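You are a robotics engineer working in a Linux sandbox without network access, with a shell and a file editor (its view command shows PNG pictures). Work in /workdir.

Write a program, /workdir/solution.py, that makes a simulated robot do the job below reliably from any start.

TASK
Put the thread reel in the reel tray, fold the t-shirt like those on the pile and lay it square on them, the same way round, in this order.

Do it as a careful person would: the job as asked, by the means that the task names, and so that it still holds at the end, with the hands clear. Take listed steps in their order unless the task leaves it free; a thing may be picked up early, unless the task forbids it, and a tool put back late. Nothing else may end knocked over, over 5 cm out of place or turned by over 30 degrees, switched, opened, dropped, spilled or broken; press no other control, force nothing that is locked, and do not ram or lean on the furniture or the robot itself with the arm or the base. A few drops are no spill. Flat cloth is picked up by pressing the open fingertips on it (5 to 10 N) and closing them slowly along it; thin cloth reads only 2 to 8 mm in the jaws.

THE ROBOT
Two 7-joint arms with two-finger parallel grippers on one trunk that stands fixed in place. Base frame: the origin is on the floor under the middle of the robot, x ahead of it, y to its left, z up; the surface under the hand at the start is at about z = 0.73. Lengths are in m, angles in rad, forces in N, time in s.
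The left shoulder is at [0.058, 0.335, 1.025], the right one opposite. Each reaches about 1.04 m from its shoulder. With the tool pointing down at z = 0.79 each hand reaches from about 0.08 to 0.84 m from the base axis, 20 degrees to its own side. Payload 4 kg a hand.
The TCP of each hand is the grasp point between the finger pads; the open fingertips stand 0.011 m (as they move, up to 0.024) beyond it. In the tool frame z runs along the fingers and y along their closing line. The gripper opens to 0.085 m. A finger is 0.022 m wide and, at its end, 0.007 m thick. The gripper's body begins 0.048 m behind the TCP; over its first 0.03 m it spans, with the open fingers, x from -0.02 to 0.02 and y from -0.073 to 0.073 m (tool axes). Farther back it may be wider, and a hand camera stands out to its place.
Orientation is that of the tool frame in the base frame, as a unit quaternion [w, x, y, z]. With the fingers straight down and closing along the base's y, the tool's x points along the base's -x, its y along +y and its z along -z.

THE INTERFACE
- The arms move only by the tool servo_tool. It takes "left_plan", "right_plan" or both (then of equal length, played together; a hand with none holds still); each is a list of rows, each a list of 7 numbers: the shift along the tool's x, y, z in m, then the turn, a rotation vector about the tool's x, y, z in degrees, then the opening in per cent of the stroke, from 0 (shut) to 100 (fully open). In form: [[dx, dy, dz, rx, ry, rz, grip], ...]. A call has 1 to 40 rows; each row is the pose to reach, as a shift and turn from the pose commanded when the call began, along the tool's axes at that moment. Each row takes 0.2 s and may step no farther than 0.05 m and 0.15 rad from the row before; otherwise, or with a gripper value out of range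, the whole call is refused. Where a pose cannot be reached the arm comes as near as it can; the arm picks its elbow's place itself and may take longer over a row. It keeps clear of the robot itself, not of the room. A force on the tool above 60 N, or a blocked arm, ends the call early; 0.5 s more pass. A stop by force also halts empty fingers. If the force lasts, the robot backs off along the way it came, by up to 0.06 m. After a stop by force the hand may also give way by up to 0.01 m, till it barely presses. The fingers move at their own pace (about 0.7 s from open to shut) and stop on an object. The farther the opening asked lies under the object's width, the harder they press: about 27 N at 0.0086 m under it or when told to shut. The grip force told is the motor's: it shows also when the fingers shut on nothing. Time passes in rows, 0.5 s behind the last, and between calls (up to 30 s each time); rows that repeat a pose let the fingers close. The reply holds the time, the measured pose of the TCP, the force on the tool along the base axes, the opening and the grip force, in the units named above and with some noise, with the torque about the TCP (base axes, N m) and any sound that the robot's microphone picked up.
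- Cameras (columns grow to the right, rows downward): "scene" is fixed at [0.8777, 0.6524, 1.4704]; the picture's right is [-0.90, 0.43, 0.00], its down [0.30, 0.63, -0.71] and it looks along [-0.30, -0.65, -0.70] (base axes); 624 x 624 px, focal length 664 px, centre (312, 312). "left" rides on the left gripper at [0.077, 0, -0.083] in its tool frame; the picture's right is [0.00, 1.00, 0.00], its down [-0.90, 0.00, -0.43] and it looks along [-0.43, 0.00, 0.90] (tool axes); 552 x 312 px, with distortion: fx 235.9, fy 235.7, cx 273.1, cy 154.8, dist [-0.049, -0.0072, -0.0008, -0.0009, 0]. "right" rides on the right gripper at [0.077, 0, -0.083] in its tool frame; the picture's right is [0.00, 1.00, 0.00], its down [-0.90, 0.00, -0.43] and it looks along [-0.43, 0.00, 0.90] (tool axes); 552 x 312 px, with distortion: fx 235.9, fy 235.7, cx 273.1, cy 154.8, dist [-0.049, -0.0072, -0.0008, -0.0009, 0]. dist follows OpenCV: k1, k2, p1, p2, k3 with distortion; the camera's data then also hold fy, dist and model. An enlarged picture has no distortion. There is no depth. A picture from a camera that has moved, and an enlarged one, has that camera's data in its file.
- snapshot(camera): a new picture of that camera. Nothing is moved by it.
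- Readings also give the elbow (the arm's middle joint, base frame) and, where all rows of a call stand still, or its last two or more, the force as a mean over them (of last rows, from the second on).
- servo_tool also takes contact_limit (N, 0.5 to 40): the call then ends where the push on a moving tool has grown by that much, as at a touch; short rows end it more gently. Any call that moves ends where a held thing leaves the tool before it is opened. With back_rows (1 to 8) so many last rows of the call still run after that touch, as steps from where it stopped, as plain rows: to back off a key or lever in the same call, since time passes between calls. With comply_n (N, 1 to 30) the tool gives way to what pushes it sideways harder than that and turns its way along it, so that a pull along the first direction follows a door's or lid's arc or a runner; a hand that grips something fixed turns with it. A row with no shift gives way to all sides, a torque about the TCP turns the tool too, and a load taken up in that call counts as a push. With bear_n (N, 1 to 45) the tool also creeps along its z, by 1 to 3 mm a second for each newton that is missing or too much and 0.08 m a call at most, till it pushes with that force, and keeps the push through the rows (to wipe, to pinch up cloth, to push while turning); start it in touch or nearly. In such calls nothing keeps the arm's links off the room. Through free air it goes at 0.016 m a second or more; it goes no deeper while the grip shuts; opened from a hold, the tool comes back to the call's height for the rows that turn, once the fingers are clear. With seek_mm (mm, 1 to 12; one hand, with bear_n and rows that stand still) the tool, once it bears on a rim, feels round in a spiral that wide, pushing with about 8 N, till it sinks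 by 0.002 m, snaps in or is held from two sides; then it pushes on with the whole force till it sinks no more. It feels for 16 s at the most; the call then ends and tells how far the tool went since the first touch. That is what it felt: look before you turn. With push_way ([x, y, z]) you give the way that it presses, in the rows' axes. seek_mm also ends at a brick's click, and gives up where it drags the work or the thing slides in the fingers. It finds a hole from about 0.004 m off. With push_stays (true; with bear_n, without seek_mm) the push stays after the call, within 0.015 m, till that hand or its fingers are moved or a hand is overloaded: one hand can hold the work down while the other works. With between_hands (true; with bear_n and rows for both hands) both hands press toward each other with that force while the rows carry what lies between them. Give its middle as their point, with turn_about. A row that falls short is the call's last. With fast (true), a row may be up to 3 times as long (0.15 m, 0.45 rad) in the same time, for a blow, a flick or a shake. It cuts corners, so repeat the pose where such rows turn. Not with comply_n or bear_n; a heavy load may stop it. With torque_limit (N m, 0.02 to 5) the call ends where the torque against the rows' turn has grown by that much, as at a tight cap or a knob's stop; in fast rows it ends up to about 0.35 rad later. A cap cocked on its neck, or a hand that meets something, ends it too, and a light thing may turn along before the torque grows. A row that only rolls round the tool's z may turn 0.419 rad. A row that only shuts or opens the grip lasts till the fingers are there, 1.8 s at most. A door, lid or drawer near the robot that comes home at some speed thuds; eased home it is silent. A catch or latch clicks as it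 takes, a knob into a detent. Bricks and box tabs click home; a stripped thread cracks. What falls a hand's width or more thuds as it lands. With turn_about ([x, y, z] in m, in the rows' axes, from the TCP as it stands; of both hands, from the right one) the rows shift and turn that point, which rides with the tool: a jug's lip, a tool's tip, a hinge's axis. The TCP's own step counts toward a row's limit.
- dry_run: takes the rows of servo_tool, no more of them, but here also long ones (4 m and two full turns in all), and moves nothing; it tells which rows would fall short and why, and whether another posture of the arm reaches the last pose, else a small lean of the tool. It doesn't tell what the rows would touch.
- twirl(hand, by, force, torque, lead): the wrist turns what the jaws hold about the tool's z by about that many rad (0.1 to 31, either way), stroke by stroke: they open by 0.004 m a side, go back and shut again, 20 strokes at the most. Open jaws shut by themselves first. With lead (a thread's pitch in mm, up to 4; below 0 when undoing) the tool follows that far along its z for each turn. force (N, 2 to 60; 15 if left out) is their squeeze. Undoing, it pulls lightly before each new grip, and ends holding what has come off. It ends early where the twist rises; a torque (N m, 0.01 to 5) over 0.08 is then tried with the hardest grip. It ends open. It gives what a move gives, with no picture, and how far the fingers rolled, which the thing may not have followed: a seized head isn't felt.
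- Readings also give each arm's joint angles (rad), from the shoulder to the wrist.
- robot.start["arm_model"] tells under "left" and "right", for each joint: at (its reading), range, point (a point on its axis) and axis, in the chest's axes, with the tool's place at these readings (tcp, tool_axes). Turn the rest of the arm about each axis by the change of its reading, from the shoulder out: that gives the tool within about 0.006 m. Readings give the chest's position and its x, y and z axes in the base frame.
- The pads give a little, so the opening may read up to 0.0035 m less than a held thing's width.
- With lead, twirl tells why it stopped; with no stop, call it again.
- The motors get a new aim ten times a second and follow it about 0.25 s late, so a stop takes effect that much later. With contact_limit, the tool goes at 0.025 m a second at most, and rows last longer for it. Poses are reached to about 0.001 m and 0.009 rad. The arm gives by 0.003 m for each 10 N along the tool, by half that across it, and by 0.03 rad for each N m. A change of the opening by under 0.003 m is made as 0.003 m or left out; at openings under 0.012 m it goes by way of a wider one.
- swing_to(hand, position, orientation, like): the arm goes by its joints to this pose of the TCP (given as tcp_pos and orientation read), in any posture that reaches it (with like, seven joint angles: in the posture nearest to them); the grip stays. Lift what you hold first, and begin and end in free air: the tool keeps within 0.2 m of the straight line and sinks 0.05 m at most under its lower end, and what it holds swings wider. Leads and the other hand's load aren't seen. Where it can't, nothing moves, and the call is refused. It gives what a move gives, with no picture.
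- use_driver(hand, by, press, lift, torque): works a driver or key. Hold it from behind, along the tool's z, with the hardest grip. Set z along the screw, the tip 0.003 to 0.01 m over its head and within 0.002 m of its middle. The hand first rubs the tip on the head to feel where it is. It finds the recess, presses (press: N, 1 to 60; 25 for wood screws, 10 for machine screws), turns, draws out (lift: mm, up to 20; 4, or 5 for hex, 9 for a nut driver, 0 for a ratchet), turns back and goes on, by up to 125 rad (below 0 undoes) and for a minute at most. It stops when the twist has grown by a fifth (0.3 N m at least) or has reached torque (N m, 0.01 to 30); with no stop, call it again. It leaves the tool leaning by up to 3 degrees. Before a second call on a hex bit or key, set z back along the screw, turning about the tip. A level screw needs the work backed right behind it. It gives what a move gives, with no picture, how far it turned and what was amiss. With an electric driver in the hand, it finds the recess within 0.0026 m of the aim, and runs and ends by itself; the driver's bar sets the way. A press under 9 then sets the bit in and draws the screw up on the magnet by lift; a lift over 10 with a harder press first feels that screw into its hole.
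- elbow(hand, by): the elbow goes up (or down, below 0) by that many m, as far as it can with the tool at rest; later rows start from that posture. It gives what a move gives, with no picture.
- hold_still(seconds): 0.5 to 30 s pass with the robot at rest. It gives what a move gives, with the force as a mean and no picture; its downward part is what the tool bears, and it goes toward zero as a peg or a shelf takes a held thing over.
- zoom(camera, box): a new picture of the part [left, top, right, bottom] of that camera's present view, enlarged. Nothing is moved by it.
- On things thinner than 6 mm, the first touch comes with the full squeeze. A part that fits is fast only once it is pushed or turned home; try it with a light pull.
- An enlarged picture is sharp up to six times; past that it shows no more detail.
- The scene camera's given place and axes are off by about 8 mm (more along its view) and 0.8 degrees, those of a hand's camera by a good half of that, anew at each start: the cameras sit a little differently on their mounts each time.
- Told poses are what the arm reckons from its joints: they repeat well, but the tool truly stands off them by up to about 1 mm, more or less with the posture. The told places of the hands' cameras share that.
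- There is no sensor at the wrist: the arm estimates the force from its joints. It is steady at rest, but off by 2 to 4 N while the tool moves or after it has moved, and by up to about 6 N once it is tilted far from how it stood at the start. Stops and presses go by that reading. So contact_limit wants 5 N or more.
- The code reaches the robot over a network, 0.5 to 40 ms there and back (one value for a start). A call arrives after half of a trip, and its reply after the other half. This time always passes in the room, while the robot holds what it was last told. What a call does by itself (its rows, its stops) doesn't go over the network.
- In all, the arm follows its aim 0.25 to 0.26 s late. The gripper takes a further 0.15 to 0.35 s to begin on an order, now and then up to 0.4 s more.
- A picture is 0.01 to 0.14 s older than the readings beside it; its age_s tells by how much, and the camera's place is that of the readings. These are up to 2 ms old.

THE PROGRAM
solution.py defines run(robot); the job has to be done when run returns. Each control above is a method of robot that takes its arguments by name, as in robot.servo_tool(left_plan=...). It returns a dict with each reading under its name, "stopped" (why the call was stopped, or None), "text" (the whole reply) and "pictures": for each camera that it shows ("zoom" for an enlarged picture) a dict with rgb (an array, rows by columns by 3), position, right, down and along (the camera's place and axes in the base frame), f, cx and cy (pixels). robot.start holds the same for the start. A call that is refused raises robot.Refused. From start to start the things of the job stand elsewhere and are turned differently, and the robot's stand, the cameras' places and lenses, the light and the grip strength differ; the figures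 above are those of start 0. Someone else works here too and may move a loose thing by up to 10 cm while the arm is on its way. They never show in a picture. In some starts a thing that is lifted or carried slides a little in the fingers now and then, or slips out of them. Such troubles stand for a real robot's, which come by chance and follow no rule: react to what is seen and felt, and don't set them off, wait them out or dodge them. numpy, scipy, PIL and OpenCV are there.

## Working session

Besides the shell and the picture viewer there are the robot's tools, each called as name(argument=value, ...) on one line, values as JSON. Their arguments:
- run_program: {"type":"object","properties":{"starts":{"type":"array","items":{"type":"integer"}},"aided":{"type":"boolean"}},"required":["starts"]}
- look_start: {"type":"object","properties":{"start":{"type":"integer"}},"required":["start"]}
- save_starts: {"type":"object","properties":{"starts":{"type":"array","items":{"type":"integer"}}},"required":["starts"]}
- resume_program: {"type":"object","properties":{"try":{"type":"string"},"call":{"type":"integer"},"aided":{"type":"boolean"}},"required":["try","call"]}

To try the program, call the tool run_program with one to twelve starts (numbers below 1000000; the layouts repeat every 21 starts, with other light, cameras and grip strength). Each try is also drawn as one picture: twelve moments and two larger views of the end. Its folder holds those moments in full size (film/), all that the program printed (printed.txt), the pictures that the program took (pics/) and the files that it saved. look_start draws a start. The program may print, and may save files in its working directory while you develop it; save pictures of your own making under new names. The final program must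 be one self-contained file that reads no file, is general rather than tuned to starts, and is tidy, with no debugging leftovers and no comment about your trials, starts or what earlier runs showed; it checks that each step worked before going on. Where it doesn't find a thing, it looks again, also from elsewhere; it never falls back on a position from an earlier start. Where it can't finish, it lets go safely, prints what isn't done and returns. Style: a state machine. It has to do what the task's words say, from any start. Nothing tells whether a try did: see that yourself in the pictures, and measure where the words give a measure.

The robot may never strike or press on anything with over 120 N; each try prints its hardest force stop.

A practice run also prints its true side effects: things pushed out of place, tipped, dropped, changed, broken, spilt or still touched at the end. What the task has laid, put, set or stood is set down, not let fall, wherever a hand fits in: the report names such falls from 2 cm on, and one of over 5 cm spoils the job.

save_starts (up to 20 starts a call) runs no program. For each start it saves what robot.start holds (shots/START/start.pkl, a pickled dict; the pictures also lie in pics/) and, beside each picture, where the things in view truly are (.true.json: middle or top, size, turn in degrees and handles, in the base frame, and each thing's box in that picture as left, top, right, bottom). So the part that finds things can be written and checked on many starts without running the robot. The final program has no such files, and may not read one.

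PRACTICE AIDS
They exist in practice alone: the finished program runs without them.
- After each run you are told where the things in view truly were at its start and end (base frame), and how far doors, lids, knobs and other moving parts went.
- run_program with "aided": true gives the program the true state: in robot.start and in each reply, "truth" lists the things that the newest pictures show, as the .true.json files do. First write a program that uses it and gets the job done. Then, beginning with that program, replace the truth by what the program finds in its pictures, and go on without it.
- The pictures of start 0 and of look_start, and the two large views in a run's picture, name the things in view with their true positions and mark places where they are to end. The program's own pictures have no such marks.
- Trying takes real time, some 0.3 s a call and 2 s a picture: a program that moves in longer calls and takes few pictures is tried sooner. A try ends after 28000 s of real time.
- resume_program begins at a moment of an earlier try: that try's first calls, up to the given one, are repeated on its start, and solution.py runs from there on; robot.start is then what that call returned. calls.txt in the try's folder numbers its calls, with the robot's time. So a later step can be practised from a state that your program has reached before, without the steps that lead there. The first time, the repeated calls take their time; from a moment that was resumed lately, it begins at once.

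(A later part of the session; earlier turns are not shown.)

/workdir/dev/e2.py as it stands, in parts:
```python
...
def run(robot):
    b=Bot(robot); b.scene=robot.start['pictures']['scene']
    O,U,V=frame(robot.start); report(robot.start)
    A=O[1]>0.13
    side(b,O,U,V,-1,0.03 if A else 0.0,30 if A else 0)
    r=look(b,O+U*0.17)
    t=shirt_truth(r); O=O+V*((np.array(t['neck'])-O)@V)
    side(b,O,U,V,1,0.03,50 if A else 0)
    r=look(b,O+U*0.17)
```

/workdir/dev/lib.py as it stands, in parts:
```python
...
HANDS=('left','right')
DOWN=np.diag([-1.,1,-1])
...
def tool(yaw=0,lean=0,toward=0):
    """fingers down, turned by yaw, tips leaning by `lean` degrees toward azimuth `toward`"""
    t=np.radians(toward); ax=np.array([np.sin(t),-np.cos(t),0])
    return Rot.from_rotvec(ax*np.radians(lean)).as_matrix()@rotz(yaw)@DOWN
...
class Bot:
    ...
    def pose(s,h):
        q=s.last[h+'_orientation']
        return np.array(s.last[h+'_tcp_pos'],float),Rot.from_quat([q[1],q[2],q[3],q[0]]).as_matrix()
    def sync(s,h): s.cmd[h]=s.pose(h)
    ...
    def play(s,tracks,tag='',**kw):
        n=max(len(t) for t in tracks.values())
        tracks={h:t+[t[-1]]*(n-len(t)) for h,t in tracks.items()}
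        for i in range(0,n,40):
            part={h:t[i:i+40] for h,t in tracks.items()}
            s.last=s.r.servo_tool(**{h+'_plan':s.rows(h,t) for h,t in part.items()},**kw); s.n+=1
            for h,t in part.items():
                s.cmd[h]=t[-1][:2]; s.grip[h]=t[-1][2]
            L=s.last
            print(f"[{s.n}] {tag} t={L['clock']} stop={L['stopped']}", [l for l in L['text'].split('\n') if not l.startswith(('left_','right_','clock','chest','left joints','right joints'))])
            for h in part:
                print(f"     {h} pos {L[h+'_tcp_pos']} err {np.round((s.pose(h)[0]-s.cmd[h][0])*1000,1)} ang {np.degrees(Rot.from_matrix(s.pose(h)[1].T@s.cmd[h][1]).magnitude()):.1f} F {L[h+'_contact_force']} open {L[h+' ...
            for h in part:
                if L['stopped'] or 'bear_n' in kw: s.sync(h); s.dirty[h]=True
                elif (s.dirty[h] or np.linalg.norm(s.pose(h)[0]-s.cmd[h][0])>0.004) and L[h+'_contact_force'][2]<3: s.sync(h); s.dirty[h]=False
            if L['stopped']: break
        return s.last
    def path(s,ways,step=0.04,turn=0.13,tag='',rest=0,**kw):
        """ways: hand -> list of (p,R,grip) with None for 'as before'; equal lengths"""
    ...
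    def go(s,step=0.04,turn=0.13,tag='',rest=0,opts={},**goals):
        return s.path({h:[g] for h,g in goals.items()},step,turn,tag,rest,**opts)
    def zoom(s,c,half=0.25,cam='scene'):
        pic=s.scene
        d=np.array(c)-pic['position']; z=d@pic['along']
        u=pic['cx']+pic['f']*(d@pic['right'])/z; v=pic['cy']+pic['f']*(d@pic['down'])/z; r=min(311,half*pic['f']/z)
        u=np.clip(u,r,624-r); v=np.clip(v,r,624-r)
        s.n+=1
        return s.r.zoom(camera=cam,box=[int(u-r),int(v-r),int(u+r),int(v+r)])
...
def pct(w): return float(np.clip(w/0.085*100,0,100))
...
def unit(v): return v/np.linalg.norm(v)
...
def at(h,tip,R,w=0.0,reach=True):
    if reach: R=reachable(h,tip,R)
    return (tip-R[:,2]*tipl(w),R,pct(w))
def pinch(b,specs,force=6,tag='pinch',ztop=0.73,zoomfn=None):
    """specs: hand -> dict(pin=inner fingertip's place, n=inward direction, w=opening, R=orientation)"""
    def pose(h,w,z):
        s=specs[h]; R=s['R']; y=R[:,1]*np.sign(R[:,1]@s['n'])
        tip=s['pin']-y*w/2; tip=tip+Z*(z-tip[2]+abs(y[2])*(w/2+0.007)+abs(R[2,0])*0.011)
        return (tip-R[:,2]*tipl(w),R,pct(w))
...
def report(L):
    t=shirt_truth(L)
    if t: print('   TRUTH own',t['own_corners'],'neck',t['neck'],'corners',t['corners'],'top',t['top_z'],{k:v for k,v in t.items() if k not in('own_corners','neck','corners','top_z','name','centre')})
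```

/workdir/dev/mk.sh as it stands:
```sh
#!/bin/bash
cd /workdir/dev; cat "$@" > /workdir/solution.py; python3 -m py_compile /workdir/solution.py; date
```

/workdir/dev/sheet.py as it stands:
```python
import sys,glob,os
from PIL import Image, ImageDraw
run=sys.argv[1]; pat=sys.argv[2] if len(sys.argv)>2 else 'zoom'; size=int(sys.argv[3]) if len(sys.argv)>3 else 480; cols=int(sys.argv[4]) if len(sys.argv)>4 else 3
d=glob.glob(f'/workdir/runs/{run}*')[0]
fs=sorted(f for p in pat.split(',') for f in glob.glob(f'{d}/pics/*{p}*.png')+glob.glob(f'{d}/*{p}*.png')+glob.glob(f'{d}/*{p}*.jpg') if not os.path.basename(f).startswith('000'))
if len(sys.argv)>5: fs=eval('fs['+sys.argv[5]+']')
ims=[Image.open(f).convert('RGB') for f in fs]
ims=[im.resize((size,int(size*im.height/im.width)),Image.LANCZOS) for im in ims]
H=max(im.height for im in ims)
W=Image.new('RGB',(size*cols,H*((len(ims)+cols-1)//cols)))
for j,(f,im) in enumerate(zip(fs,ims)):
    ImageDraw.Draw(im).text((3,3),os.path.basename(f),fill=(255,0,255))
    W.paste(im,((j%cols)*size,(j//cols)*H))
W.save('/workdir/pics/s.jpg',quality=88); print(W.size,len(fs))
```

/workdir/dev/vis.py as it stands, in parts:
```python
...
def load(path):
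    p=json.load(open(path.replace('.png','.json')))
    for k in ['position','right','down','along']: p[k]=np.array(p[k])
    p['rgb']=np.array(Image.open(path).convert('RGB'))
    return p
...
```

```bash
cd /workdir/runs; ls; cat 003*/printed.txt | cut -c1-330
```

```text
002_start13
003_start13
003_start6
   TRUTH own [[0.333, 0.005, 0.732], [0.334, 0.274, 0.735], [0.604, 0.349, 0.733], [0.603, -0.069, 0.733]] neck [0.676, 0.14, 0.732] corners [[0.603, -0.069, 0.733], [0.604, 0.349, 0.733], [0.334, 0.274, 0.735], [0.333, 0.005, 0.732]] top 0.738 {'lies_open': 1.0}
[1] over t=2.9 stop=None []
     left pos [0.3483, 0.0209, 0.832] err [-0.8  0.1 -0.6] ang 0.3 F [0.6, 0.1, 0.4] open 0.0319 gf 0.0 q7 1.571
     right pos [0.5899, -0.0555, 0.832] err [ 0.1  0.1 -0.6] ang 0.2 F [-1.6, -0.7, 0.8] open 0.0319 gf 0.1 q7 2.428
[2] pinch near t=4.2 stop=None []
     left pos [0.3484, 0.0057, 0.7605] err [-0.6  0.9 -1.4] ang 0.3 F [0.9, -0.8, 1.4] open 0.0319 gf 0.1 q7 1.47
     right pos [0.5899, -0.0712, 0.7617] err [ 0.2  0.4 -0.2] ang 0.1 F [-0.2, 0.5, 2.1] open 0.0319 gf 0.0 q7 2.416
[3] pinch bear t=5.7 stop=None []
     left pos [0.3485, 0.0057, 0.7555] err [-0.5  0.9 -6.4] ang 0.3 F [-0.2, -1.6, 1.4] open 0.0319 gf 0.1 q7 1.463
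     right pos [0.5896, -0.0716, 0.7557] err [-0.1  0.  -6.2] ang 0.2 F [-1.0, 0.4, 2.5] open 0.0319 gf 0.2 q7 2.414
[4] pinch close t=13.0 stop=None []
     left pos [0.3491, 0.0187, 0.7561] err [ 0.5 -0.9  0.1] ang 0.2 F [0.8, -1.5, 5.3] open 0.0012 gf 39.9 q7 1.463
     right pos [0.5905, -0.0574, 0.7558] err [ 0.8  0.3 -0.4] ang 0.3 F [0.8, -3.2, 6.0] open 0.0023 gf 15.0 q7 2.4
   TRUTH own [[0.333, 0.018, 0.731], [0.334, 0.271, 0.735], [0.604, 0.346, 0.733], [0.605, -0.056, 0.732]] neck [0.676, 0.136, 0.732] corners [[0.612, -0.052, 0.731], [0.604, 0.346, 0.733], [0.334, 0.271, 0.735], [0.333, 0.018, 0.731]] top 0.74 {'lies_open': 1.0}
[6] fold t=17.6 stop=None []
     left pos [0.3487, 0.1059, 0.7623] err [-0.7  1.  -2.5] ang 0.5 F [-0.1, -0.7, -0.4] open 0.0012 gf 39.2 q7 1.508
     right pos [0.5845, 0.169, 0.7663] err [-1.4 -0.3 -1.2] ang 0.2 F [-1.1, 0.2, 0.7] open 0.0023 gf 14.9 q7 2.096
   TRUTH own [[0.342, 0.086, 0.741], [0.334, 0.272, 0.733], [0.605, 0.345, 0.733], [0.603, 0.167, 0.746]] neck [0.675, 0.135, 0.732] corners [[0.67, 0.064, 0.735], [0.605, 0.345, 0.733], [0.334, 0.272, 0.733], [0.334, 0.067, 0.735]] top 0.754 {'lies_open': 0.82}
[8] open t=18.8 stop=None []
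     left pos [0.3488, 0.1058, 0.7624] err [ 0.1 -0.1  0.1] ang 0.1 F [-0.1, -1.0, -0.4] open 0.0159 gf 0.0 q7 1.51
     right pos [0.5846, 0.1692, 0.7658] err [ 0.1  0.2 -0.5] ang 0.2 F [-0.5, -0.1, 0.7] open 0.0165 gf 0.1 q7 2.096
[9] brush t=20.9 stop=None []
     left pos [0.3498, 0.1364, 0.8125] err [1.  0.5 0.2] ang 0.1 F [-0.5, -1.3, 0.1] open 0.0159 gf 0.1 q7 0.955
     right pos [0.5846, 0.1998, 0.815] err [-0.   0.8 -1.3] ang 0.1 F [-1.7, -0.7, -0.7] open 0.0165 gf 0.0 q7 2.178
[10] look t=25.2 stop=None []
     left pos [0.4877, 0.1396, 0.9805] err [0.4 0.7 0.2] ang 0.3 F [1.4, -1.2, 0.2] open 0.0853 gf 0.2 q7 -0.218
     right pos [0.401, -0.2989, 0.9722] err [1.  1.1 0.2] ang 0.2 F [-2.0, -0.8, 0.2] open 0.0383 gf 0.2 q7 2.92
   TRUTH own [[0.339, 0.098, 0.75], [0.334, 0.272, 0.733], [0.605, 0.345, 0.733], [0.6, 0.173, 0.742]] neck [0.675, 0.135, 0.732] corners [[0.665, 0.059, 0.741], [0.605, 0.345, 0.733], [0.334, 0.272, 0.733], [0.333, 0.067, 0.732]] top 0.75 {'lies_open': 0.82}
[13] over t=28.9 stop=None []
     right pos [0.3497, 0.256, 0.8304] err [-0.2  1.1 -2.2] ang 0.2 F [-2.5, -0.6, 1.8] open 0.0325 gf 0.1 q7 1.838
     left pos [0.5918, 0.3298, 0.8317] err [ 0.6  0.3 -0.9] ang 0.4 F [0.2, -1.2, -0.1] open 0.0325 gf 0.0 q7 0.335
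[14] pinch near t=30.9 stop=None []
     right pos [0.3496, 0.2716, 0.7602] err [-0.4  0.7 -1.7] ang 0.2 F [0.3, -1.0, -0.4] open 0.0325 gf 0.2 q7 1.833
     left pos [0.5917, 0.3451, 0.7614] err [ 0.4 -0.4 -0.5] ang 0.3 F [1.3, -0.8, -0.5] open 0.0325 gf 0.1 q7 0.417
[15] pinch bear t=32.4 stop=None []
     right pos [0.3503, 0.2714, 0.7545] err [ 0.3  0.5 -7.4] ang 0.2 F [-1.0, -1.4, 6.0] open 0.0325 gf 0.3 q7 1.831
     left pos [0.5925, 0.345, 0.7545] err [ 1.2 -0.5 -7.4] ang 0.4 F [0.8, -0.6, 6.0] open 0.0325 gf 0.5 q7 0.422
[16] pinch close t=39.7 stop=None []
     right pos [0.3503, 0.2583, 0.756] err [0.1 0.8 1. ] ang 0.2 F [0.3, -0.1, 6.0] open 0.002 gf 5.4 q7 1.82
     left pos [0.5933, 0.3315, 0.756] err [0.9 0.4 1. ] ang 0.2 F [0.4, 0.8, 6.7] open 0.002 gf 39.6 q7 0.4
   TRUTH own [[0.339, 0.099, 0.75], [0.334, 0.257, 0.731], [0.605, 0.33, 0.731], [0.598, 0.179, 0.742]] neck [0.674, 0.141, 0.732] corners [[0.665, 0.064, 0.739], [0.613, 0.332, 0.731], [0.334, 0.257, 0.731], [0.334, 0.068, 0.742]] top 0.75 {'lies_open': 0.79}
[18] fold t=44.8 stop=None []
     right pos [0.3487, 0.1631, 0.7555] err [-0.9 -1.2 -3.9] ang 0.3 F [0.3, -1.6, 1.9] open 0.002 gf 4.7 q7 1.95
     left pos [0.5885, 0.0954, 0.7626] err [-1.8 -0.8 -3.2] ang 0.1 F [1.1, -1.1, 2.1] open 0.002 gf 39.4 q7 -0.293
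   TRUTH own [[0.338, 0.095, 0.746], [0.332, 0.182, 0.739], [0.6, 0.105, 0.74], [0.596, 0.177, 0.742]] neck [0.673, 0.142, 0.732] corners [[0.666, 0.065, 0.738], [0.669, 0.212, 0.737], [0.331, 0.219, 0.735], [0.334, 0.066, 0.742]] top 0.753 {'lies_open': 0.55}
[20] open t=46.1 stop=None []
     right pos [0.3492, 0.1636, 0.7566] err [0.5 0.5 1.1] ang 0.2 F [-1.3, -1.0, 4.3] open 0.0159 gf 0.0 q7 1.948
     left pos [0.5884, 0.0953, 0.763] err [-0.1 -0.1  0.4] ang 0.0 F [1.1, -1.1, 2.2] open 0.0159 gf 0.0 q7 -0.293
[21] brush t=48.2 stop=None []
     right pos [0.3491, 0.133, 0.8042] err [ 0.5 -0.1 -1.3] ang 0.1 F [0.4, -1.5, -2.3] open 0.0159 gf 0.1 q7 1.902
     left pos [0.5882, 0.0658, 0.8135] err [-0.2  0.4  0.9] ang 0.0 F [1.4, -1.8, 1.2] open 0.0159 gf 0.0 q7 -0.328
[22] look t=51.9 stop=None []
     left pos [0.4869, 0.1359, 0.9804] err [-0.3  0.3  0.1] ang 0.2 F [0.0, -0.5, 2.0] open 0.0853 gf 0.0 q7 0.0
     right pos [0.4011, -0.2999, 0.9717] err [ 1.1  0.1 -0.3] ang 0.3 F [-0.6, -0.6, 1.0] open 0.0409 gf 0.1 q7 2.349
   TRUTH own [[0.339, 0.067, 0.748], [0.333, 0.156, 0.741], [0.596, 0.076, 0.744], [0.596, 0.151, 0.741]] neck [0.672, 0.115, 0.732] corners [[0.665, 0.038, 0.738], [0.669, 0.186, 0.735], [0.332, 0.191, 0.742], [0.336, 0.038, 0.742]] top 0.753 {'lies_open': 0.57}
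   TRUTH own [[0.331, -0.019, 0.732], [0.33, 0.25, 0.735], [0.599, 0.326, 0.733], [0.601, -0.092, 0.733]] neck [0.673, 0.118, 0.732] corners [[0.601, -0.092, 0.733], [0.599, 0.326, 0.733], [0.33, 0.25, 0.735], [0.331, -0.019, 0.732]] top 0.739 {'lies_open': 1.0}
[1] over t=2.8 stop=None []
     left pos [0.347, -0.0033, 0.8323] err [ 0.1 -0.2 -0.3] ang 0.3 F [-0.9, -0.2, 0.6] open 0.0326 gf 0.2 q7 1.475
     right pos [0.5889, -0.0773, 0.8323] err [ 0.7  0.4 -0.3] ang 0.3 F [-0.2, -1.1, -0.6] open 0.0314 gf 0.1 q7 2.354
[2] pinch near t=4.1 stop=None []
     left pos [0.346, -0.0191, 0.7624] err [-1.   0.   0.5] ang 0.2 F [-1.3, -0.2, 0.9] open 0.0326 gf 0.1 q7 1.393
     right pos [0.5887, -0.0934, 0.7615] err [ 0.4  0.3 -0.4] ang 0.3 F [-0.8, 0.5, 0.9] open 0.0314 gf 0.1 q7 2.337
[3] pinch bear t=5.6 stop=None []
     left pos [0.3463, -0.0191, 0.7554] err [-0.7  0.  -6.5] ang 0.2 F [-1.8, -0.4, 1.2] open 0.0326 gf 0.0 q7 1.384
     right pos [0.5886, -0.0935, 0.7546] err [ 0.3  0.2 -7.3] ang 0.2 F [-0.3, 0.0, 1.6] open 0.0314 gf 0.1 q7 2.332
[4] pinch close t=12.9 stop=None []
     left pos [0.3464, -0.0054, 0.7558] err [ 0.2 -0.2 -0.1] ang 0.3 F [-1.4, -0.6, 5.1] open 0.0019 gf 6.0 q7 1.379
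     right pos [0.5903, -0.0791, 0.7549] err [ 1.8  0.5 -0.2] ang 0.2 F [0.3, -0.6, 6.3] open 0.0022 gf 13.8 q7 2.32
   TRUTH own [[0.33, -0.007, 0.731], [0.329, 0.248, 0.735], [0.599, 0.324, 0.733], [0.602, -0.078, 0.731]] neck [0.673, 0.116, 0.732] corners [[0.61, -0.078, 0.731], [0.599, 0.324, 0.733], [0.329, 0.248, 0.735], [0.33, -0.007, 0.731]] top 0.74 {'lies_open': 1.0}
[6] fold t=17.5 stop=None []
     left pos [0.3471, 0.0697, 0.7658] err [ 0.4  0.6 -2.2] ang 0.4 F [-0.5, 0.1, -0.1] open 0.0019 gf 5.2 q7 1.41
     right pos [0.5842, 0.1448, 0.7653] err [-2.4  0.  -2.7] ang 0.2 F [0.1, 0.1, 1.3] open 0.0022 gf 13.8 q7 2.21
   TRUTH own [[0.336, 0.063, 0.74], [0.329, 0.248, 0.734], [0.599, 0.324, 0.733], [0.597, 0.146, 0.742]] neck [0.672, 0.115, 0.732] corners [[0.668, 0.045, 0.736], [0.599, 0.324, 0.733], [0.329, 0.248, 0.734], [0.332, 0.042, 0.735]] top 0.761 {'lies_open': 0.81}
[8] open t=18.9 stop=None []
     left pos [0.3471, 0.0696, 0.7659] err [ 0.  -0.1  0.1] ang 0.0 F [-0.4, 0.1, -0.4] open 0.0159 gf 0.0 q7 1.41
     right pos [0.5844, 0.1448, 0.7643] err [ 0.2  0.  -1. ] ang 0.1 F [-0.5, -0.1, 0.5] open 0.0163 gf 0.0 q7 2.21
[9] brush t=20.8 stop=None []
     left pos [0.3471, 0.0701, 0.8156] err [ 0.   0.4 -0.2] ang 0.1 F [-0.7, 0.8, 0.5] open 0.0159 gf 0.0 q7 1.511
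     right pos [0.5846, 0.145, 0.8144] err [ 0.4  0.2 -0.9] ang 0.0 F [-0.7, -0.5, -0.4] open 0.0163 gf 0.1 q7 2.229
[10] look t=24.7 stop=None []
     left pos [0.4844, 0.117, 0.9801] err [ 0.1  0.9 -0.2] ang 0.2 F [0.0, 1.0, 2.1] open 0.0851 gf 0.0 q7 2.204
     right pos [0.4018, -0.3007, 0.9705] err [ 1.8 -0.7 -1.5] ang 0.4 F [-0.6, 0.3, -0.8] open 0.0407 gf 0.0 q7 2.808
   TRUTH own [[0.341, 0.08, 0.752], [0.329, 0.248, 0.734], [0.599, 0.324, 0.733], [0.587, 0.158, 0.746]] neck [0.672, 0.115, 0.732] corners [[0.668, 0.044, 0.735], [0.599, 0.324, 0.733], [0.329, 0.248, 0.734], [0.332, 0.041, 0.732]] top 0.752 {'lies_open': 0.81}
[13] over t=28.9 stop=None []
     right pos [0.3465, 0.231, 0.8318] err [ 0.4 -1.5 -0.8] ang 0.0 F [1.3, 0.6, -0.5] open 0.0318 gf 0.0 q7 1.752
     left pos [0.5862, 0.3096, 0.8325] err [-0.6  0.7 -0.1] ang 0.1 F [-1.0, -1.5, -0.5] open 0.0314 gf 0.0 q7 2.41
[14] pinch near t=30.3 stop=None []
     right pos [0.3469, 0.2474, 0.7617] err [ 0.9 -1.1 -0.2] ang 0.0 F [-0.1, -0.2, 0.4] open 0.0318 gf 0.0 q7 1.744
     left pos [0.5857, 0.3253, 0.7611] err [-1.   0.5 -0.8] ang 0.3 F [-0.9, 0.4, -0.6] open 0.0314 gf 0.1 q7 2.384
[15] pinch bear t=31.8 stop=None []
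     right pos [0.3471, 0.2476, 0.7531] err [ 1.1 -0.9 -8.8] ang 0.0 F [-1.4, -0.2, 6.5] open 0.0326 gf 0.5 q7 1.74
     left pos [0.5861, 0.3247, 0.754] err [-0.6 -0.1 -7.9] ang 0.2 F [-1.8, -0.4, 5.9] open 0.0314 gf 0.6 q7 2.381
[16] pinch close t=39.1 stop=None []
     right pos [0.3473, 0.2349, 0.7549] err [0.1 1.2 1.3] ang 0.3 F [-1.1, 2.3, 5.2] open 0.0015 gf 16.9 q7 1.728
     left pos [0.5868, 0.3115, 0.7556] err [0.6 0.7 1.1] ang 0.3 F [-1.7, 0.6, 6.1] open 0.0019 gf 37.5 q7 2.36
   TRUTH own [[0.34, 0.084, 0.752], [0.33, 0.234, 0.732], [0.599, 0.312, 0.731], [0.585, 0.162, 0.746]] neck [0.671, 0.118, 0.732] corners [[0.667, 0.048, 0.734], [0.607, 0.307, 0.731], [0.33, 0.234, 0.732], [0.329, 0.046, 0.733]] top 0.752 {'lies_open': 0.79}
[18] fold t=44.5 stop=None []
     right pos [0.3458, 0.1585, 0.7641] err [-0.5 -1.8 -3.9] ang 0.4 F [-0.6, -0.3, -0.2] open 0.0015 gf 16.5 q7 1.679
     left pos [0.5872, 0.0855, 0.7658] err [-0.4 -0.2 -2.2] ang 0.1 F [-0.5, 0.2, 0.6] open 0.0019 gf 36.8 q7 2.068
   TRUTH own [[0.339, 0.082, 0.752], [0.328, 0.159, 0.741], [0.599, 0.086, 0.739], [0.582, 0.15, 0.745]] neck [0.669, 0.12, 0.732] corners [[0.667, 0.05, 0.735], [0.669, 0.182, 0.736], [0.327, 0.197, 0.732], [0.33, 0.043, 0.732]] top 0.758 {'lies_open': 0.54}
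[20] open t=46.0 stop=None []
     right pos [0.3458, 0.1584, 0.7641] err [ 0.  -0.1  0. ] ang 0.0 F [-0.7, -0.4, -0.3] open 0.0155 gf 0.1 q7 1.679
     left pos [0.5873, 0.0855, 0.7659] err [0.1 0.  0.1] ang 0.0 F [-0.3, 0.2, 0.0] open 0.0159 gf 0.1 q7 2.068
[21] brush t=48.2 stop=None []
     right pos [0.3459, 0.1285, 0.8139] err [-0.  -0.  -0.2] ang 0.2 F [0.3, 1.6, -0.8] open 0.0155 gf 0.1 q7 1.705
     left pos [0.5875, 0.056, 0.8159] err [0.2 0.5 0.1] ang 0.1 F [-0.2, 0.3, -0.1] open 0.0159 gf 0.1 q7 2.082
[22] look t=51.3 stop=None []
     left pos [0.484, 0.1144, 0.9798] err [-0.3  0.  -0.5] ang 0.5 F [-0.9, 1.1, 1.5] open 0.0851 gf 0.0 q7 2.185
     right pos [0.3993, -0.2998, 0.9719] err [-0.7  0.2 -0.1] ang 0.4 F [-0.8, 2.4, -0.9] open 0.0407 gf 0.1 q7 2.765
   TRUTH own [[0.339, 0.081, 0.752], [0.331, 0.149, 0.742], [0.596, 0.07, 0.744], [0.584, 0.147, 0.745]] neck [0.669, 0.119, 0.732] corners [[0.661, 0.043, 0.739], [0.665, 0.187, 0.74], [0.328, 0.194, 0.74], [0.33, 0.043, 0.732]] top 0.753 {'lies_open': 0.55}
```

```bash
cd /workdir/dev; python3 sheet.py 003_start13 left 700 2; cp ../pics/s.jpg ../pics/a.jpg;  python3 sheet.py 003_start6 left 700 2; python3 - <<'E'
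from PIL import Image
a=Image.open('/workdir/pics/a.jpg'); b=Image.open('/workdir/pics/s.jpg')
W=Image.new('RGB',(a.width,a.height+b.height)); W.paste(a,(0,0)); W.paste(b,(0,a.height)); W.save('/workdir/pics/a.jpg',quality=88)
E
python3 sheet.py 003_start13 zoom 460 3
```

```text
(1400, 395) 2
(1400, 395) 2
(1380, 920) 6
```

View /workdir/pics/a.jpg

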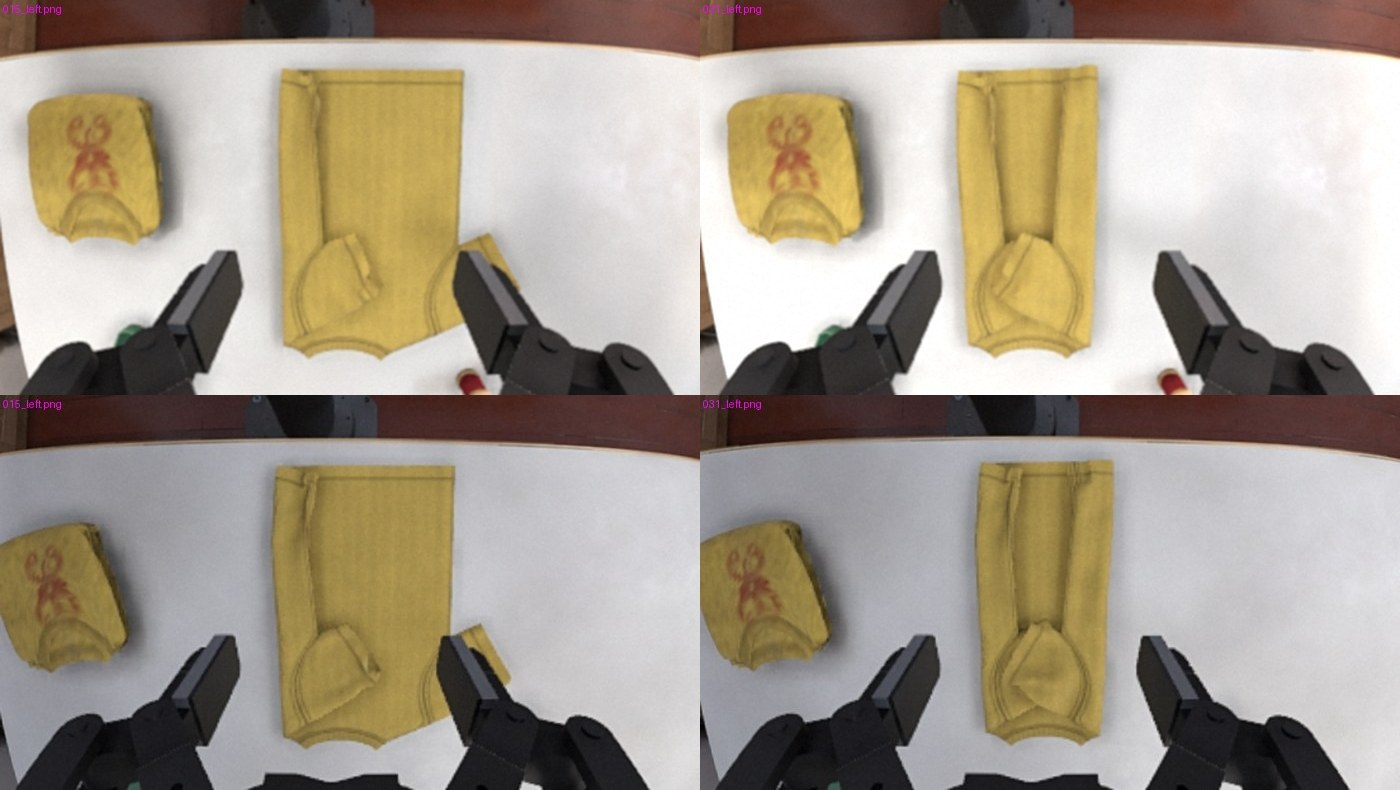

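View /workdir/pics/s.jpg

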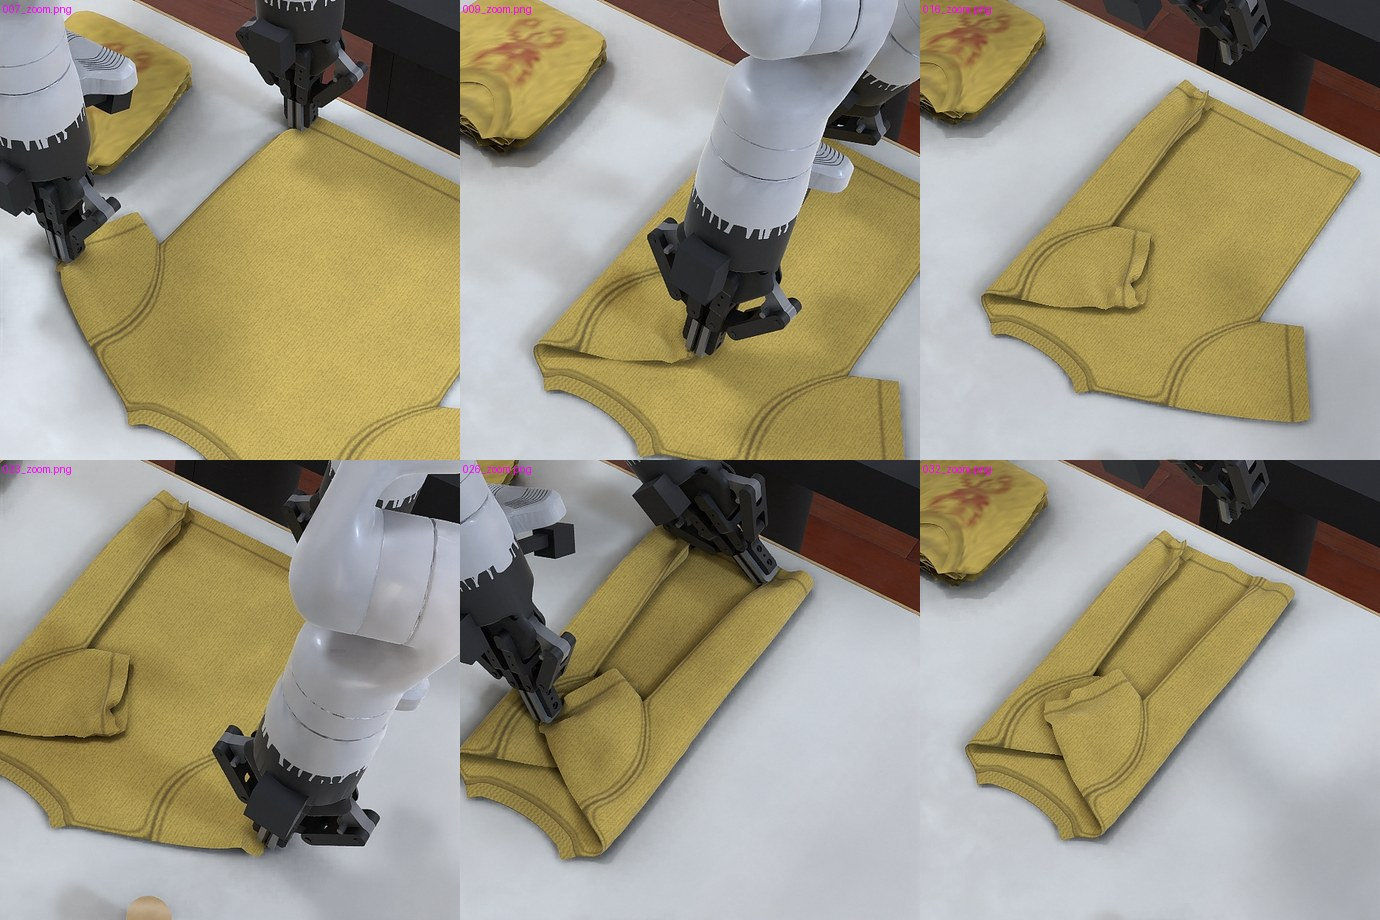

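```bash
cd /workdir/dev && cat >> lib.py <<'E'
class Kin:
    def __init__(s,m,chest):
        s.at=np.array(m['at']); s.pt=np.array(m['point'])+chest; s.ax=np.array([unit(np.array(a)) for a in m['axis']])
        s.tcp=np.array(m['tcp'])+chest; s.R=np.array(m['tool_axes']).T; s.lim=np.array(m['range'])
    def fk(s,q):
        R=np.eye(3); t=np.zeros(3); P=[]; A=[]
        Rs=Rot.from_rotvec(s.ax*(q-s.at)[:,None]).as_matrix()
        for i in range(7):
            P.append(R@s.pt[i]+t); A.append(R@s.ax[i])
            t=t+R@(s.pt[i]-Rs[i]@s.pt[i]); R=R@Rs[i]
        return R@s.tcp+t,R@s.R,np.array(P),np.array(A)
    def ik(s,p,R,q0,q3=-0.7):
        q=np.array(q0,float)
        for it in range(60):
            pp,RR,P,A=s.fk(q)
            e=np.r_[p-pp,Rot.from_matrix(R@RR.T).as_rotvec()*0.3,(q3-q[2])*0.1]
            J=np.vstack([np.cross(A,pp-P).T,A.T*0.3,np.eye(7)[2]*0.1])
            dq=np.linalg.solve(J.T@J+1e-4*np.eye(7),J.T@e); q+=dq*min(1,0.4/np.abs(dq).max())
            if np.abs(dq).max()<1e-4: break
        q[6]=(q[6]+np.pi)%(2*np.pi)-np.pi
        return q,np.linalg.norm(e[:6])
Q0=np.array([-0.1,0.7,-0.7,1.4,0.5,1.2,0.0])
def kin(b,h):
    if not hasattr(b,'k'):
        m=b.r.start.get('arm_model') or ARM
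        b.k={x:Kin(m[x],np.array([0,0,1.0248])) for x in HANDS}
    return b.k[h]
def swing(b,h,p,R,g=None,q3=-0.7):
    q,e=kin(b,h).ik(p,R,Q0,q3); x,y,z,w=Rot.from_matrix(R).as_quat()
    b.last=L=b.r.swing_to(hand=h,position=list(map(float,p)),orientation=[float(w),float(x),float(y),float(z)],like=list(map(float,np.clip(q,-3.05,3.05)))); b.n+=1
    b.sync(h); print(f"[{b.n}] swing {h} t={L['clock']} stop={L['stopped']} like {np.round(q,2)} e {e:.4f} got {L[h+'_joint angles']} err {np.round((b.cmd[h][0]-p)*1000,1)}")
E
python3 - <<'E'
import pickle
s=pickle.load(open('/workdir/shots/13/start.pkl','rb'))
open('/workdir/dev/lib.py','a').write('ARM='+repr(s['arm_model'])+'\nSCENE13='+repr({k:(v.tolist() if hasattr(v,'tolist') else v) for k,v in s['pictures']['scene'].items() if k!='rgb'})+'\n')
E
python3 - <<'E'
s=open('/workdir/dev/lib.py').read()
s=s.replace("""            print(f"[{s.n}] {tag} t={L['clock']} stop={L['stopped']}", [l for l in L['text'].split('\\n') if not l.startswith(('left_','right_','clock','chest','left joints','right joints'))])
            for h in part:
                print(f"     {h} pos {L[h+'_tcp_pos']} err {np.round((s.pose(h)[0]-s.cmd[h][0])*1000,1)} ang {np.degrees(Rot.from_matrix(s.pose(h)[1].T@s.cmd[h][1]).magnitude()):.1f} F {L[h+'_contact_force']} open {L[h+'_opening']} gf {L[h+'_gripper_force']} q7 {L[h+'_joint angles'][6]}")
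""","""            print(f"[{s.n}] {tag} t={L['clock']}",L['stopped'] or '',*[l for l in L['text'].split('\\n') if not l.startswith(('left_','right_','clock','chest','left joints','right joints'))],*[f"| {h[0]} z{L[h+'_tcp_pos'][2]} e{np.linalg.norm(s.pose(h)[0]-s.cmd[h][0])*1000:.0f}/{np.degrees(Rot.from_matrix(s.pose(h)[1].T@s.cmd[h][1]).magnitude()):.0f} Fz{L[h+'_contact_force'][2]} o{L[h+'_opening']*1000:.1f} g{L[h+'_gripper_force']:.0f} q7 {L[h+'_joint angles'][6]:.1f}" for h in part])
""")
s=s.replace("print('   TRUTH own',t['own_corners'],'neck',t['neck'],'corners',t['corners'],'top',t['top_z'],{k:v for k,v in t.items() if k not in('own_corners','neck','corners','top_z','name','centre')})","print('   T own',t['own_corners'],'neck',t['neck'],'corners',[c[:2] for c in t['corners']],'top',t['top_z'],{k:v for k,v in t.items() if k not in('own_corners','neck','corners','top_z','name','centre','lies_open')})")
open('/workdir/dev/lib.py','w').write(s)
exec(s)
k=Kin(ARM['left'],np.array([0,0,1.0248])); kr=Kin(ARM['right'],np.array([0,0,1.0248]))
for y0 in [-0.04,0.06,0.16]:
  for x in [0.26,0.42,0.6]:
    for z in [0.76,0.9]:
        a=k.ik(np.array([x,y0+0.06,z]),tool(255,10,-90),Q0); c=kr.ik(np.array([x,y0-0.06,z]),tool(-255,10,90),Q0)
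        print(y0,x,z,np.round(a[0],1),round(a[1],3),np.round(c[0],1),round(c[1],3))
E
```

```text
-0.04 0.26 0.76 [ 0.4  0.8 -0.7  2.2  1.3  0.4  2.8] 0.0 [ 0.2  0.7 -0.7  2.4  1.6  0.3  2.7] 0.0
-0.04 0.26 0.9 [ 0.3  0.3 -0.7  2.1  0.2  0.6 -2.5] 0.0 [ 0.1  0.2 -0.7  2.3  0.   0.6 -2.1] 0.0
-0.04 0.42 0.76 [ 0.2  0.9 -0.7  1.9  0.8  0.6 -2.6] 0.0 [-0.   0.8 -0.7  2.   0.8  0.5 -2.5] 0.0
-0.04 0.42 0.9 [ 0.2  0.6 -0.7  1.7  0.3  0.8 -2.3] 0.0 [-0.   0.5 -0.7  1.9  0.2  0.8 -2. ] 0.0
-0.04 0.6 0.76 [ 0.1  1.1 -0.7  1.2  0.6  0.9 -2.1] 0.0 [-0.   1.1 -0.7  1.4  0.6  0.9 -2. ] 0.0
-0.04 0.6 0.9 [ 0.1  0.9 -0.7  1.1  0.4  1.2 -2. ] 0.0 [-0.   0.8 -0.7  1.2  0.4  1.1 -1.9] 0.0
0.06 0.26 0.76 [ 0.2  0.7 -0.7  2.5  1.7  0.3  2.6] 0.0 [ 0.4  0.8 -0.7  2.2  1.2  0.4  2.9] 0.0
0.06 0.26 0.9 [ 0.   0.2 -0.7  2.3 -0.   0.6 -2. ] 0.0 [ 0.4  0.4 -0.7  2.1  0.3  0.7 -2.5] 0.0
0.06 0.42 0.76 [-0.1  0.8 -0.7  2.   0.8  0.5 -2.5] 0.0 [ 0.2  0.9 -0.7  1.8  0.8  0.6 -2.6] 0.0
0.06 0.42 0.9 [-0.1  0.5 -0.7  1.9  0.2  0.8 -2. ] 0.0 [ 0.2  0.6 -0.7  1.7  0.3  0.9 -2.3] 0.0
0.06 0.6 0.76 [-0.1  1.  -0.7  1.4  0.6  0.9 -2. ] 0.0 [ 0.2  1.1 -0.7  1.2  0.6  0.9 -2.1] 0.0
0.06 0.6 0.9 [-0.1  0.8 -0.7  1.3  0.4  1.1 -1.9] 0.0 [ 0.2  0.9 -0.7  1.1  0.4  1.2 -2.1] 0.0
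0.16 0.26 0.76 [-0.2  0.7 -0.7  2.6  2.   0.3  2.7] 0.0 [ 0.6  0.9 -0.7  1.9  1.   0.5  3. ] 0.0
0.16 0.26 0.9 [-0.4  0.  -0.7  2.4 -0.2  0.7 -1.4] 0.0 [ 0.6  0.6 -0.7  1.8  0.4  0.8 -2.8] 0.0
0.16 0.42 0.76 [-0.3  0.8 -0.7  2.1  0.8  0.4 -2.2] 0.0 [ 0.4  1.  -0.7  1.6  0.7  0.7 -2.7] 0.0
0.16 0.42 0.9 [-0.4  0.4 -0.7  2.   0.1  0.8 -1.7] 0.0 [ 0.4  0.7 -0.7  1.4  0.4  1.  -2.5] 0.0
0.16 0.6 0.76 [-0.3  1.  -0.7  1.5  0.6  0.8 -1.8] 0.0 [ 0.4  1.2 -0.7  0.9  0.6  1.1 -2.2] 0.0
0.16 0.6 0.9 [-0.3  0.8 -0.7  1.4  0.3  1.1 -1.7] 0.0 [ 0.4  1.1 -0.7  0.8  0.5  1.3 -2.1] 0.0
```

```bash
cd /workdir/dev && cat > e3.py <<'E'
def look(b,c,h='left',z=0.97):
    o='right' if h=='left' else 'left'
    b.go(**{x:(b.cmd[x][0]+Z*max(0,0.9-b.cmd[x][0][2]),None,None) for x in HANDS},tag='up')
    swing(b,o,np.array([0.4,-0.33 if o=='right' else 0.36,0.97]),tool(0 if o=='left' else -20))
    swing(b,h,*at(h,np.array([c[0]-0.02,c[1],z]),tool(0,20,180),0.085)[:2])
    b.go(**{h:(None,None,100)})
    b.n+=1; b.r.snapshot(camera=h)
    r=b.zoom(c,0.2); report(r); return r
def run(robot):
    b=Bot(robot); b.scene={k:np.array(v) for k,v in SCENE13.items()}
    O=np.array([0.333,0.115,0.73]); U=np.array([1.,0,0]); V=np.array([0,1.,0])
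    P=lambda u,v,z=0: O+U*u+V*v+Z*z
    sg={'left':1,'right':-1}; w=0.036
    def Rof(h,pitch):
        return tool(0,pitch,0)@DOWN.T@tool(240*sg[h],9,-90*sg[h])
    vv=0.053; d=0.02
    for h in HANDS: swing(b,h,P(0.0,0.16*sg[h],0.17),Rof(h,0),q3=-0.45)
    b.go(**{h:at(h,P(0,vv*sg[h],0.07),Rof(h,4),w) for h in HANDS},tag='over')
    pinch(b,{h:dict(pin=P(d,vv*sg[h]),n=U,w=w,R=Rof(h,4)) for h in HANDS},ztop=0.736)
    report(b.zoom(P(0.1,0),0.15))
    D=0.07
    b.path({h:[at(h,P(d,vv*sg[h],0.015),Rof(h,0)),at(h,P(d-D,vv*sg[h],0.02),Rof(h,0))] for h in HANDS},step=0.015,tag='drag')
    report(b.zoom(P(0.1,0),0.2))
    end=0.343-d; F=(end+d)/2-D; r=(end-d)/2
    def arc(h,ths):
        return [at(h,P(F-r*np.cos(np.radians(t)),vv*sg[h],max(0.02,r*0.85*np.sin(np.radians(t)))),Rof(h,-20*np.clip((t-60)/120,0,1))) for t in ths]
    b.path({h:arc(h,[25,50,70,90,110]) for h in HANDS},step=0.02,tag='fold')
    report(b.zoom(P(0.1,0),0.2))
    b.path({h:arc(h,[130,150,165,180]) for h in HANDS},step=0.02,tag='fold')
    report(b.zoom(P(0.15,0),0.2))
    b.go(**{h:(None,None,pct(0.018)) for h in HANDS},tag='open')
    b.path({h:[(b.cmd[h][0]+U*0.025+Z*0.004,None,None),(b.cmd[h][0]+U*0.025+Z*0.08,None,None)] for h in HANDS},tag='brush',step=0.012)
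    b.go(**{h:(b.cmd[h][0]+Z*0.08+V*0.12*sg[h]-U*0.06,None,None) for h in HANDS},tag='away')
    look(b,P(0.2,0),'left',0.9)
E
./mk.sh lib.py e3.py
```

```text
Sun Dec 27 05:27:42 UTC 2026
```

resume_program(try="003_start13", call=24, aided=true)

```text
start 13: the program ran to its end; ended at 126 s after 22 calls; force stops 0; side effects: none; picture: runs/004_start13/film.png
truly, at the start (base frame, m): thread reel middle [0.72, 0.295, 0.751], turned -6.0 degrees; reel tray top [0.706, -0.118, 0.734], turned -115.0 degrees; yellow t-shirt middle [0.516, 0.14, 0.732], its own corners (two of the hem, then the upper outer ends) [[0.333, 0.005, 0.732], [0.334, 0.274, 0.735], [0.604, 0.349, 0.733], [0.603, -0.069, 0.733]], the middle of its top edge [0.676, 0.14, 0.732], 100% lying open; folded yellow t-shirt middle [0.448, -0.153, 0.76], turned -90.0 degrees; folded yellow t-shirt middle [0.445, -0.163, 0.74], turned -93.0 degrees; reel tray middle [0.706, -0.118, 0.741], turned -115.0 degrees
truly, at the end (base frame, m): thread reel middle [0.72, 0.295, 0.751], turned -6.0 degrees; reel tray top [0.706, -0.118, 0.734], turned -115.0 degrees; yellow t-shirt middle [0.525, 0.115, 0.742], its own corners (two of the hem, then the upper outer ends) [[0.617, 0.076, 0.742], [0.621, 0.152, 0.732], [0.533, 0.078, 0.743], [0.531, 0.154, 0.74]], the middle of its top edge [0.607, 0.121, 0.732], 29% lying open; folded yellow t-shirt middle [0.448, -0.153, 0.76], turned -90.0 degrees; folded yellow t-shirt middle [0.445, -0.163, 0.74], turned -93.0 degrees; reel tray middle [0.706, -0.118, 0.741], turned -115.0 degrees
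 g0 q7 -1.5 | r z0.8218 e1/0 Fz0.1 o36.0 g0 q7 -2.2
[4] pinch near t=76.5  | l z0.7704 e1/0 Fz0.2 o36.0 g0 q7 -1.5 | r z0.7708 e0/0 Fz0.0 o36.0 g0 q7 -2.2
[5] pinch bear t=78.0  | l z0.7612 e9/0 Fz0.8 o36.0 g0 q7 -1.5 | r z0.7627 e8/0 Fz1.7 o36.0 g0 q7 -2.2
[6] pinch close t=85.3  | l z0.7571 e4/0 Fz7.7 o4.1 g13 q7 -1.5 | r z0.7579 e4/0 Fz5.6 o3.2 g8 q7 -2.1
   T own [[0.343, 0.077, 0.738], [0.343, 0.151, 0.745], [0.596, 0.075, 0.744], [0.596, 0.151, 0.741]] neck [0.672, 0.115, 0.732] corners [[0.665, 0.038], [0.669, 0.186], [0.365, 0.188], [0.345, 0.044]] top 0.753 {}
[8] drag t=87.0  | l z0.7711 e3/0 Fz-0.4 o4.1 g13 q7 -1.5 | r z0.7711 e3/0 Fz-0.8 o3.2 g7 q7 -2.2
   T own [[0.275, 0.076, 0.752], [0.275, 0.152, 0.759], [0.532, 0.079, 0.744], [0.53, 0.154, 0.741]] neck [0.608, 0.121, 0.732] corners [[0.603, 0.044], [0.602, 0.191], [0.295, 0.189], [0.278, 0.047]] top 0.763 {}
[10] fold t=90.3  | l z0.8731 e1/0 Fz1.0 o4.1 g13 q7 -1.3 | r z0.8736 e1/0 Fz1.0 o3.2 g7 q7 -1.8
   T own [[0.478, 0.075, 0.856], [0.48, 0.152, 0.862], [0.532, 0.079, 0.744], [0.53, 0.155, 0.741]] neck [0.608, 0.121, 0.732] corners [[0.603, 0.043], [0.602, 0.192], [0.427, 0.194], [0.437, 0.033]] top 0.865 {}
[12] fold t=92.8  | l z0.7724 e0/0 Fz1.1 o4.1 g13 q7 -1.3 | r z0.7717 e1/0 Fz1.9 o3.2 g8 q7 -1.6
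   T own [[0.579, 0.075, 0.756], [0.581, 0.153, 0.764], [0.534, 0.078, 0.743], [0.531, 0.155, 0.74]] neck [0.608, 0.121, 0.732] corners [[0.6, 0.042], [0.596, 0.196], [0.456, 0.196], [0.459, 0.034]] top 0.764 {}
[14] open t=94.2  | l z0.7721 e1/0 Fz0.7 o18.0 g0 q7 -1.3 | r z0.7717 e1/0 Fz1.5 o18.0 g0 q7 -1.6
[15] brush t=96.8  | l z0.852 e1/0 Fz0.1 o18.0 g0 q7 -1.3 | r z0.8523 e1/0 Fz-0.7 o18.0 g0 q7 -1.6
[16] away t=99.0  | l z0.932 e1/0 Fz-0.1 o18.0 g0 q7 -1.2 | r z0.9313 e1/0 Fz0.1 o18.0 g0 q7 -1.5
[17] up t=100.5  | l z0.9319 e1/0 Fz0.0 o18.0 g0 q7 -1.2 | r z0.9313 e1/0 Fz0.0 o18.0 g0 q7 -1.5
[18] swing right t=113.1 stop=None like [-0.59  0.23 -0.7   1.92  0.17  1.05  2.61] e 0.0000 got [-0.586, 0.229, -0.698, 1.922, 0.168, 1.049, 2.608] err [-0.1  0.5  0.3]
[19] swing left t=124.2 stop=None like [ 0.07  0.93 -0.7   1.09  0.34  1.57  2.47] e 0.0000 got [0.058, 0.932, -0.721, 1.089, 0.356, 1.58, 2.461] err [ 0.  0. -0.]
[20]  t=125.7  | l z0.9105 e0/0 Fz0.8 o85.3 g0 q7 2.5
   T own [[0.617, 0.076, 0.742], [0.621, 0.152, 0.732], [0.533, 0.078, 0.743], [0.531, 0.154, 0.74]] neck [0.607, 0.121, 0.732] corners [[0.616, 0.042], [0.62, 0.182], [0.456, 0.195], [0.459, 0.034]] top 0.765 {}
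```

```bash
cd /workdir/runs; ls; cat 004*/printed.txt | cut -c1-250; cd ../dev; python3 sheet.py 004 zoom,left 460 3
```

```text
002_start13
003_start13
003_start6
004_start13
[1] swing left t=61.1 stop=None like [-0.38  0.18 -0.45  2.25 -0.12  0.72 -1.03] e 0.0000 got [-0.353, 0.18, -0.426, 2.251, -0.124, 0.721, -1.019] err [-0.1 -0.4 -0.2]
[2] swing right t=73.9 stop=None like [ 0.36  0.37 -0.45  2.    0.07  0.7  -1.87] e 0.0000 got [0.408, 0.358, -0.391, 2.0, 0.038, 0.698, -1.841] err [-0.2 -0.2 -0.3]
[3] over t=75.4  | l z0.8221 e0/0 Fz0.5 o36.0 g0 q7 -1.5 | r z0.8218 e1/0 Fz0.1 o36.0 g0 q7 -2.2
[4] pinch near t=76.5  | l z0.7704 e1/0 Fz0.2 o36.0 g0 q7 -1.5 | r z0.7708 e0/0 Fz0.0 o36.0 g0 q7 -2.2
[5] pinch bear t=78.0  | l z0.7612 e9/0 Fz0.8 o36.0 g0 q7 -1.5 | r z0.7627 e8/0 Fz1.7 o36.0 g0 q7 -2.2
[6] pinch close t=85.3  | l z0.7571 e4/0 Fz7.7 o4.1 g13 q7 -1.5 | r z0.7579 e4/0 Fz5.6 o3.2 g8 q7 -2.1
   T own [[0.343, 0.077, 0.738], [0.343, 0.151, 0.745], [0.596, 0.075, 0.744], [0.596, 0.151, 0.741]] neck [0.672, 0.115, 0.732] corners [[0.665, 0.038], [0.669, 0.186], [0.365, 0.188], [0.345, 0.044]] top 0.753 {}
[8] drag t=87.0  | l z0.7711 e3/0 Fz-0.4 o4.1 g13 q7 -1.5 | r z0.7711 e3/0 Fz-0.8 o3.2 g7 q7 -2.2
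   T own [[0.275, 0.076, 0.752], [0.275, 0.152, 0.759], [0.532, 0.079, 0.744], [0.53, 0.154, 0.741]] neck [0.608, 0.121, 0.732] corners [[0.603, 0.044], [0.602, 0.191], [0.295, 0.189], [0.278, 0.047]] top 0.763 {}
[10] fold t=90.3  | l z0.8731 e1/0 Fz1.0 o4.1 g13 q7 -1.3 | r z0.8736 e1/0 Fz1.0 o3.2 g7 q7 -1.8
   T own [[0.478, 0.075, 0.856], [0.48, 0.152, 0.862], [0.532, 0.079, 0.744], [0.53, 0.155, 0.741]] neck [0.608, 0.121, 0.732] corners [[0.603, 0.043], [0.602, 0.192], [0.427, 0.194], [0.437, 0.033]] top 0.865 {}
[12] fold t=92.8  | l z0.7724 e0/0 Fz1.1 o4.1 g13 q7 -1.3 | r z0.7717 e1/0 Fz1.9 o3.2 g8 q7 -1.6
   T own [[0.579, 0.075, 0.756], [0.581, 0.153, 0.764], [0.534, 0.078, 0.743], [0.531, 0.155, 0.74]] neck [0.608, 0.121, 0.732] corners [[0.6, 0.042], [0.596, 0.196], [0.456, 0.196], [0.459, 0.034]] top 0.764 {}
[14] open t=94.2  | l z0.7721 e1/0 Fz0.7 o18.0 g0 q7 -1.3 | r z0.7717 e1/0 Fz1.5 o18.0 g0 q7 -1.6
[15] brush t=96.8  | l z0.852 e1/0 Fz0.1 o18.0 g0 q7 -1.3 | r z0.8523 e1/0 Fz-0.7 o18.0 g0 q7 -1.6
[16] away t=99.0  | l z0.932 e1/0 Fz-0.1 o18.0 g0 q7 -1.2 | r z0.9313 e1/0 Fz0.1 o18.0 g0 q7 -1.5
[17] up t=100.5  | l z0.9319 e1/0 Fz0.0 o18.0 g0 q7 -1.2 | r z0.9313 e1/0 Fz0.0 o18.0 g0 q7 -1.5
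[18] swing right t=113.1 stop=None like [-0.59  0.23 -0.7   1.92  0.17  1.05  2.61] e 0.0000 got [-0.586, 0.229, -0.698, 1.922, 0.168, 1.049, 2.608] err [-0.1  0.5  0.3]
[19] swing left t=124.2 stop=None like [ 0.07  0.93 -0.7   1.09  0.34  1.57  2.47] e 0.0000 got [0.058, 0.932, -0.721, 1.089, 0.356, 1.58, 2.461] err [ 0.  0. -0.]
[20]  t=125.7  | l z0.9105 e0/0 Fz0.8 o85.3 g0 q7 2.5
   T own [[0.617, 0.076, 0.742], [0.621, 0.152, 0.732], [0.533, 0.078, 0.743], [0.531, 0.154, 0.74]] neck [0.607, 0.121, 0.732] corners [[0.616, 0.042], [0.62, 0.182], [0.456, 0.195], [0.459, 0.034]] top 0.765 {}
(1380, 1380) 7
```

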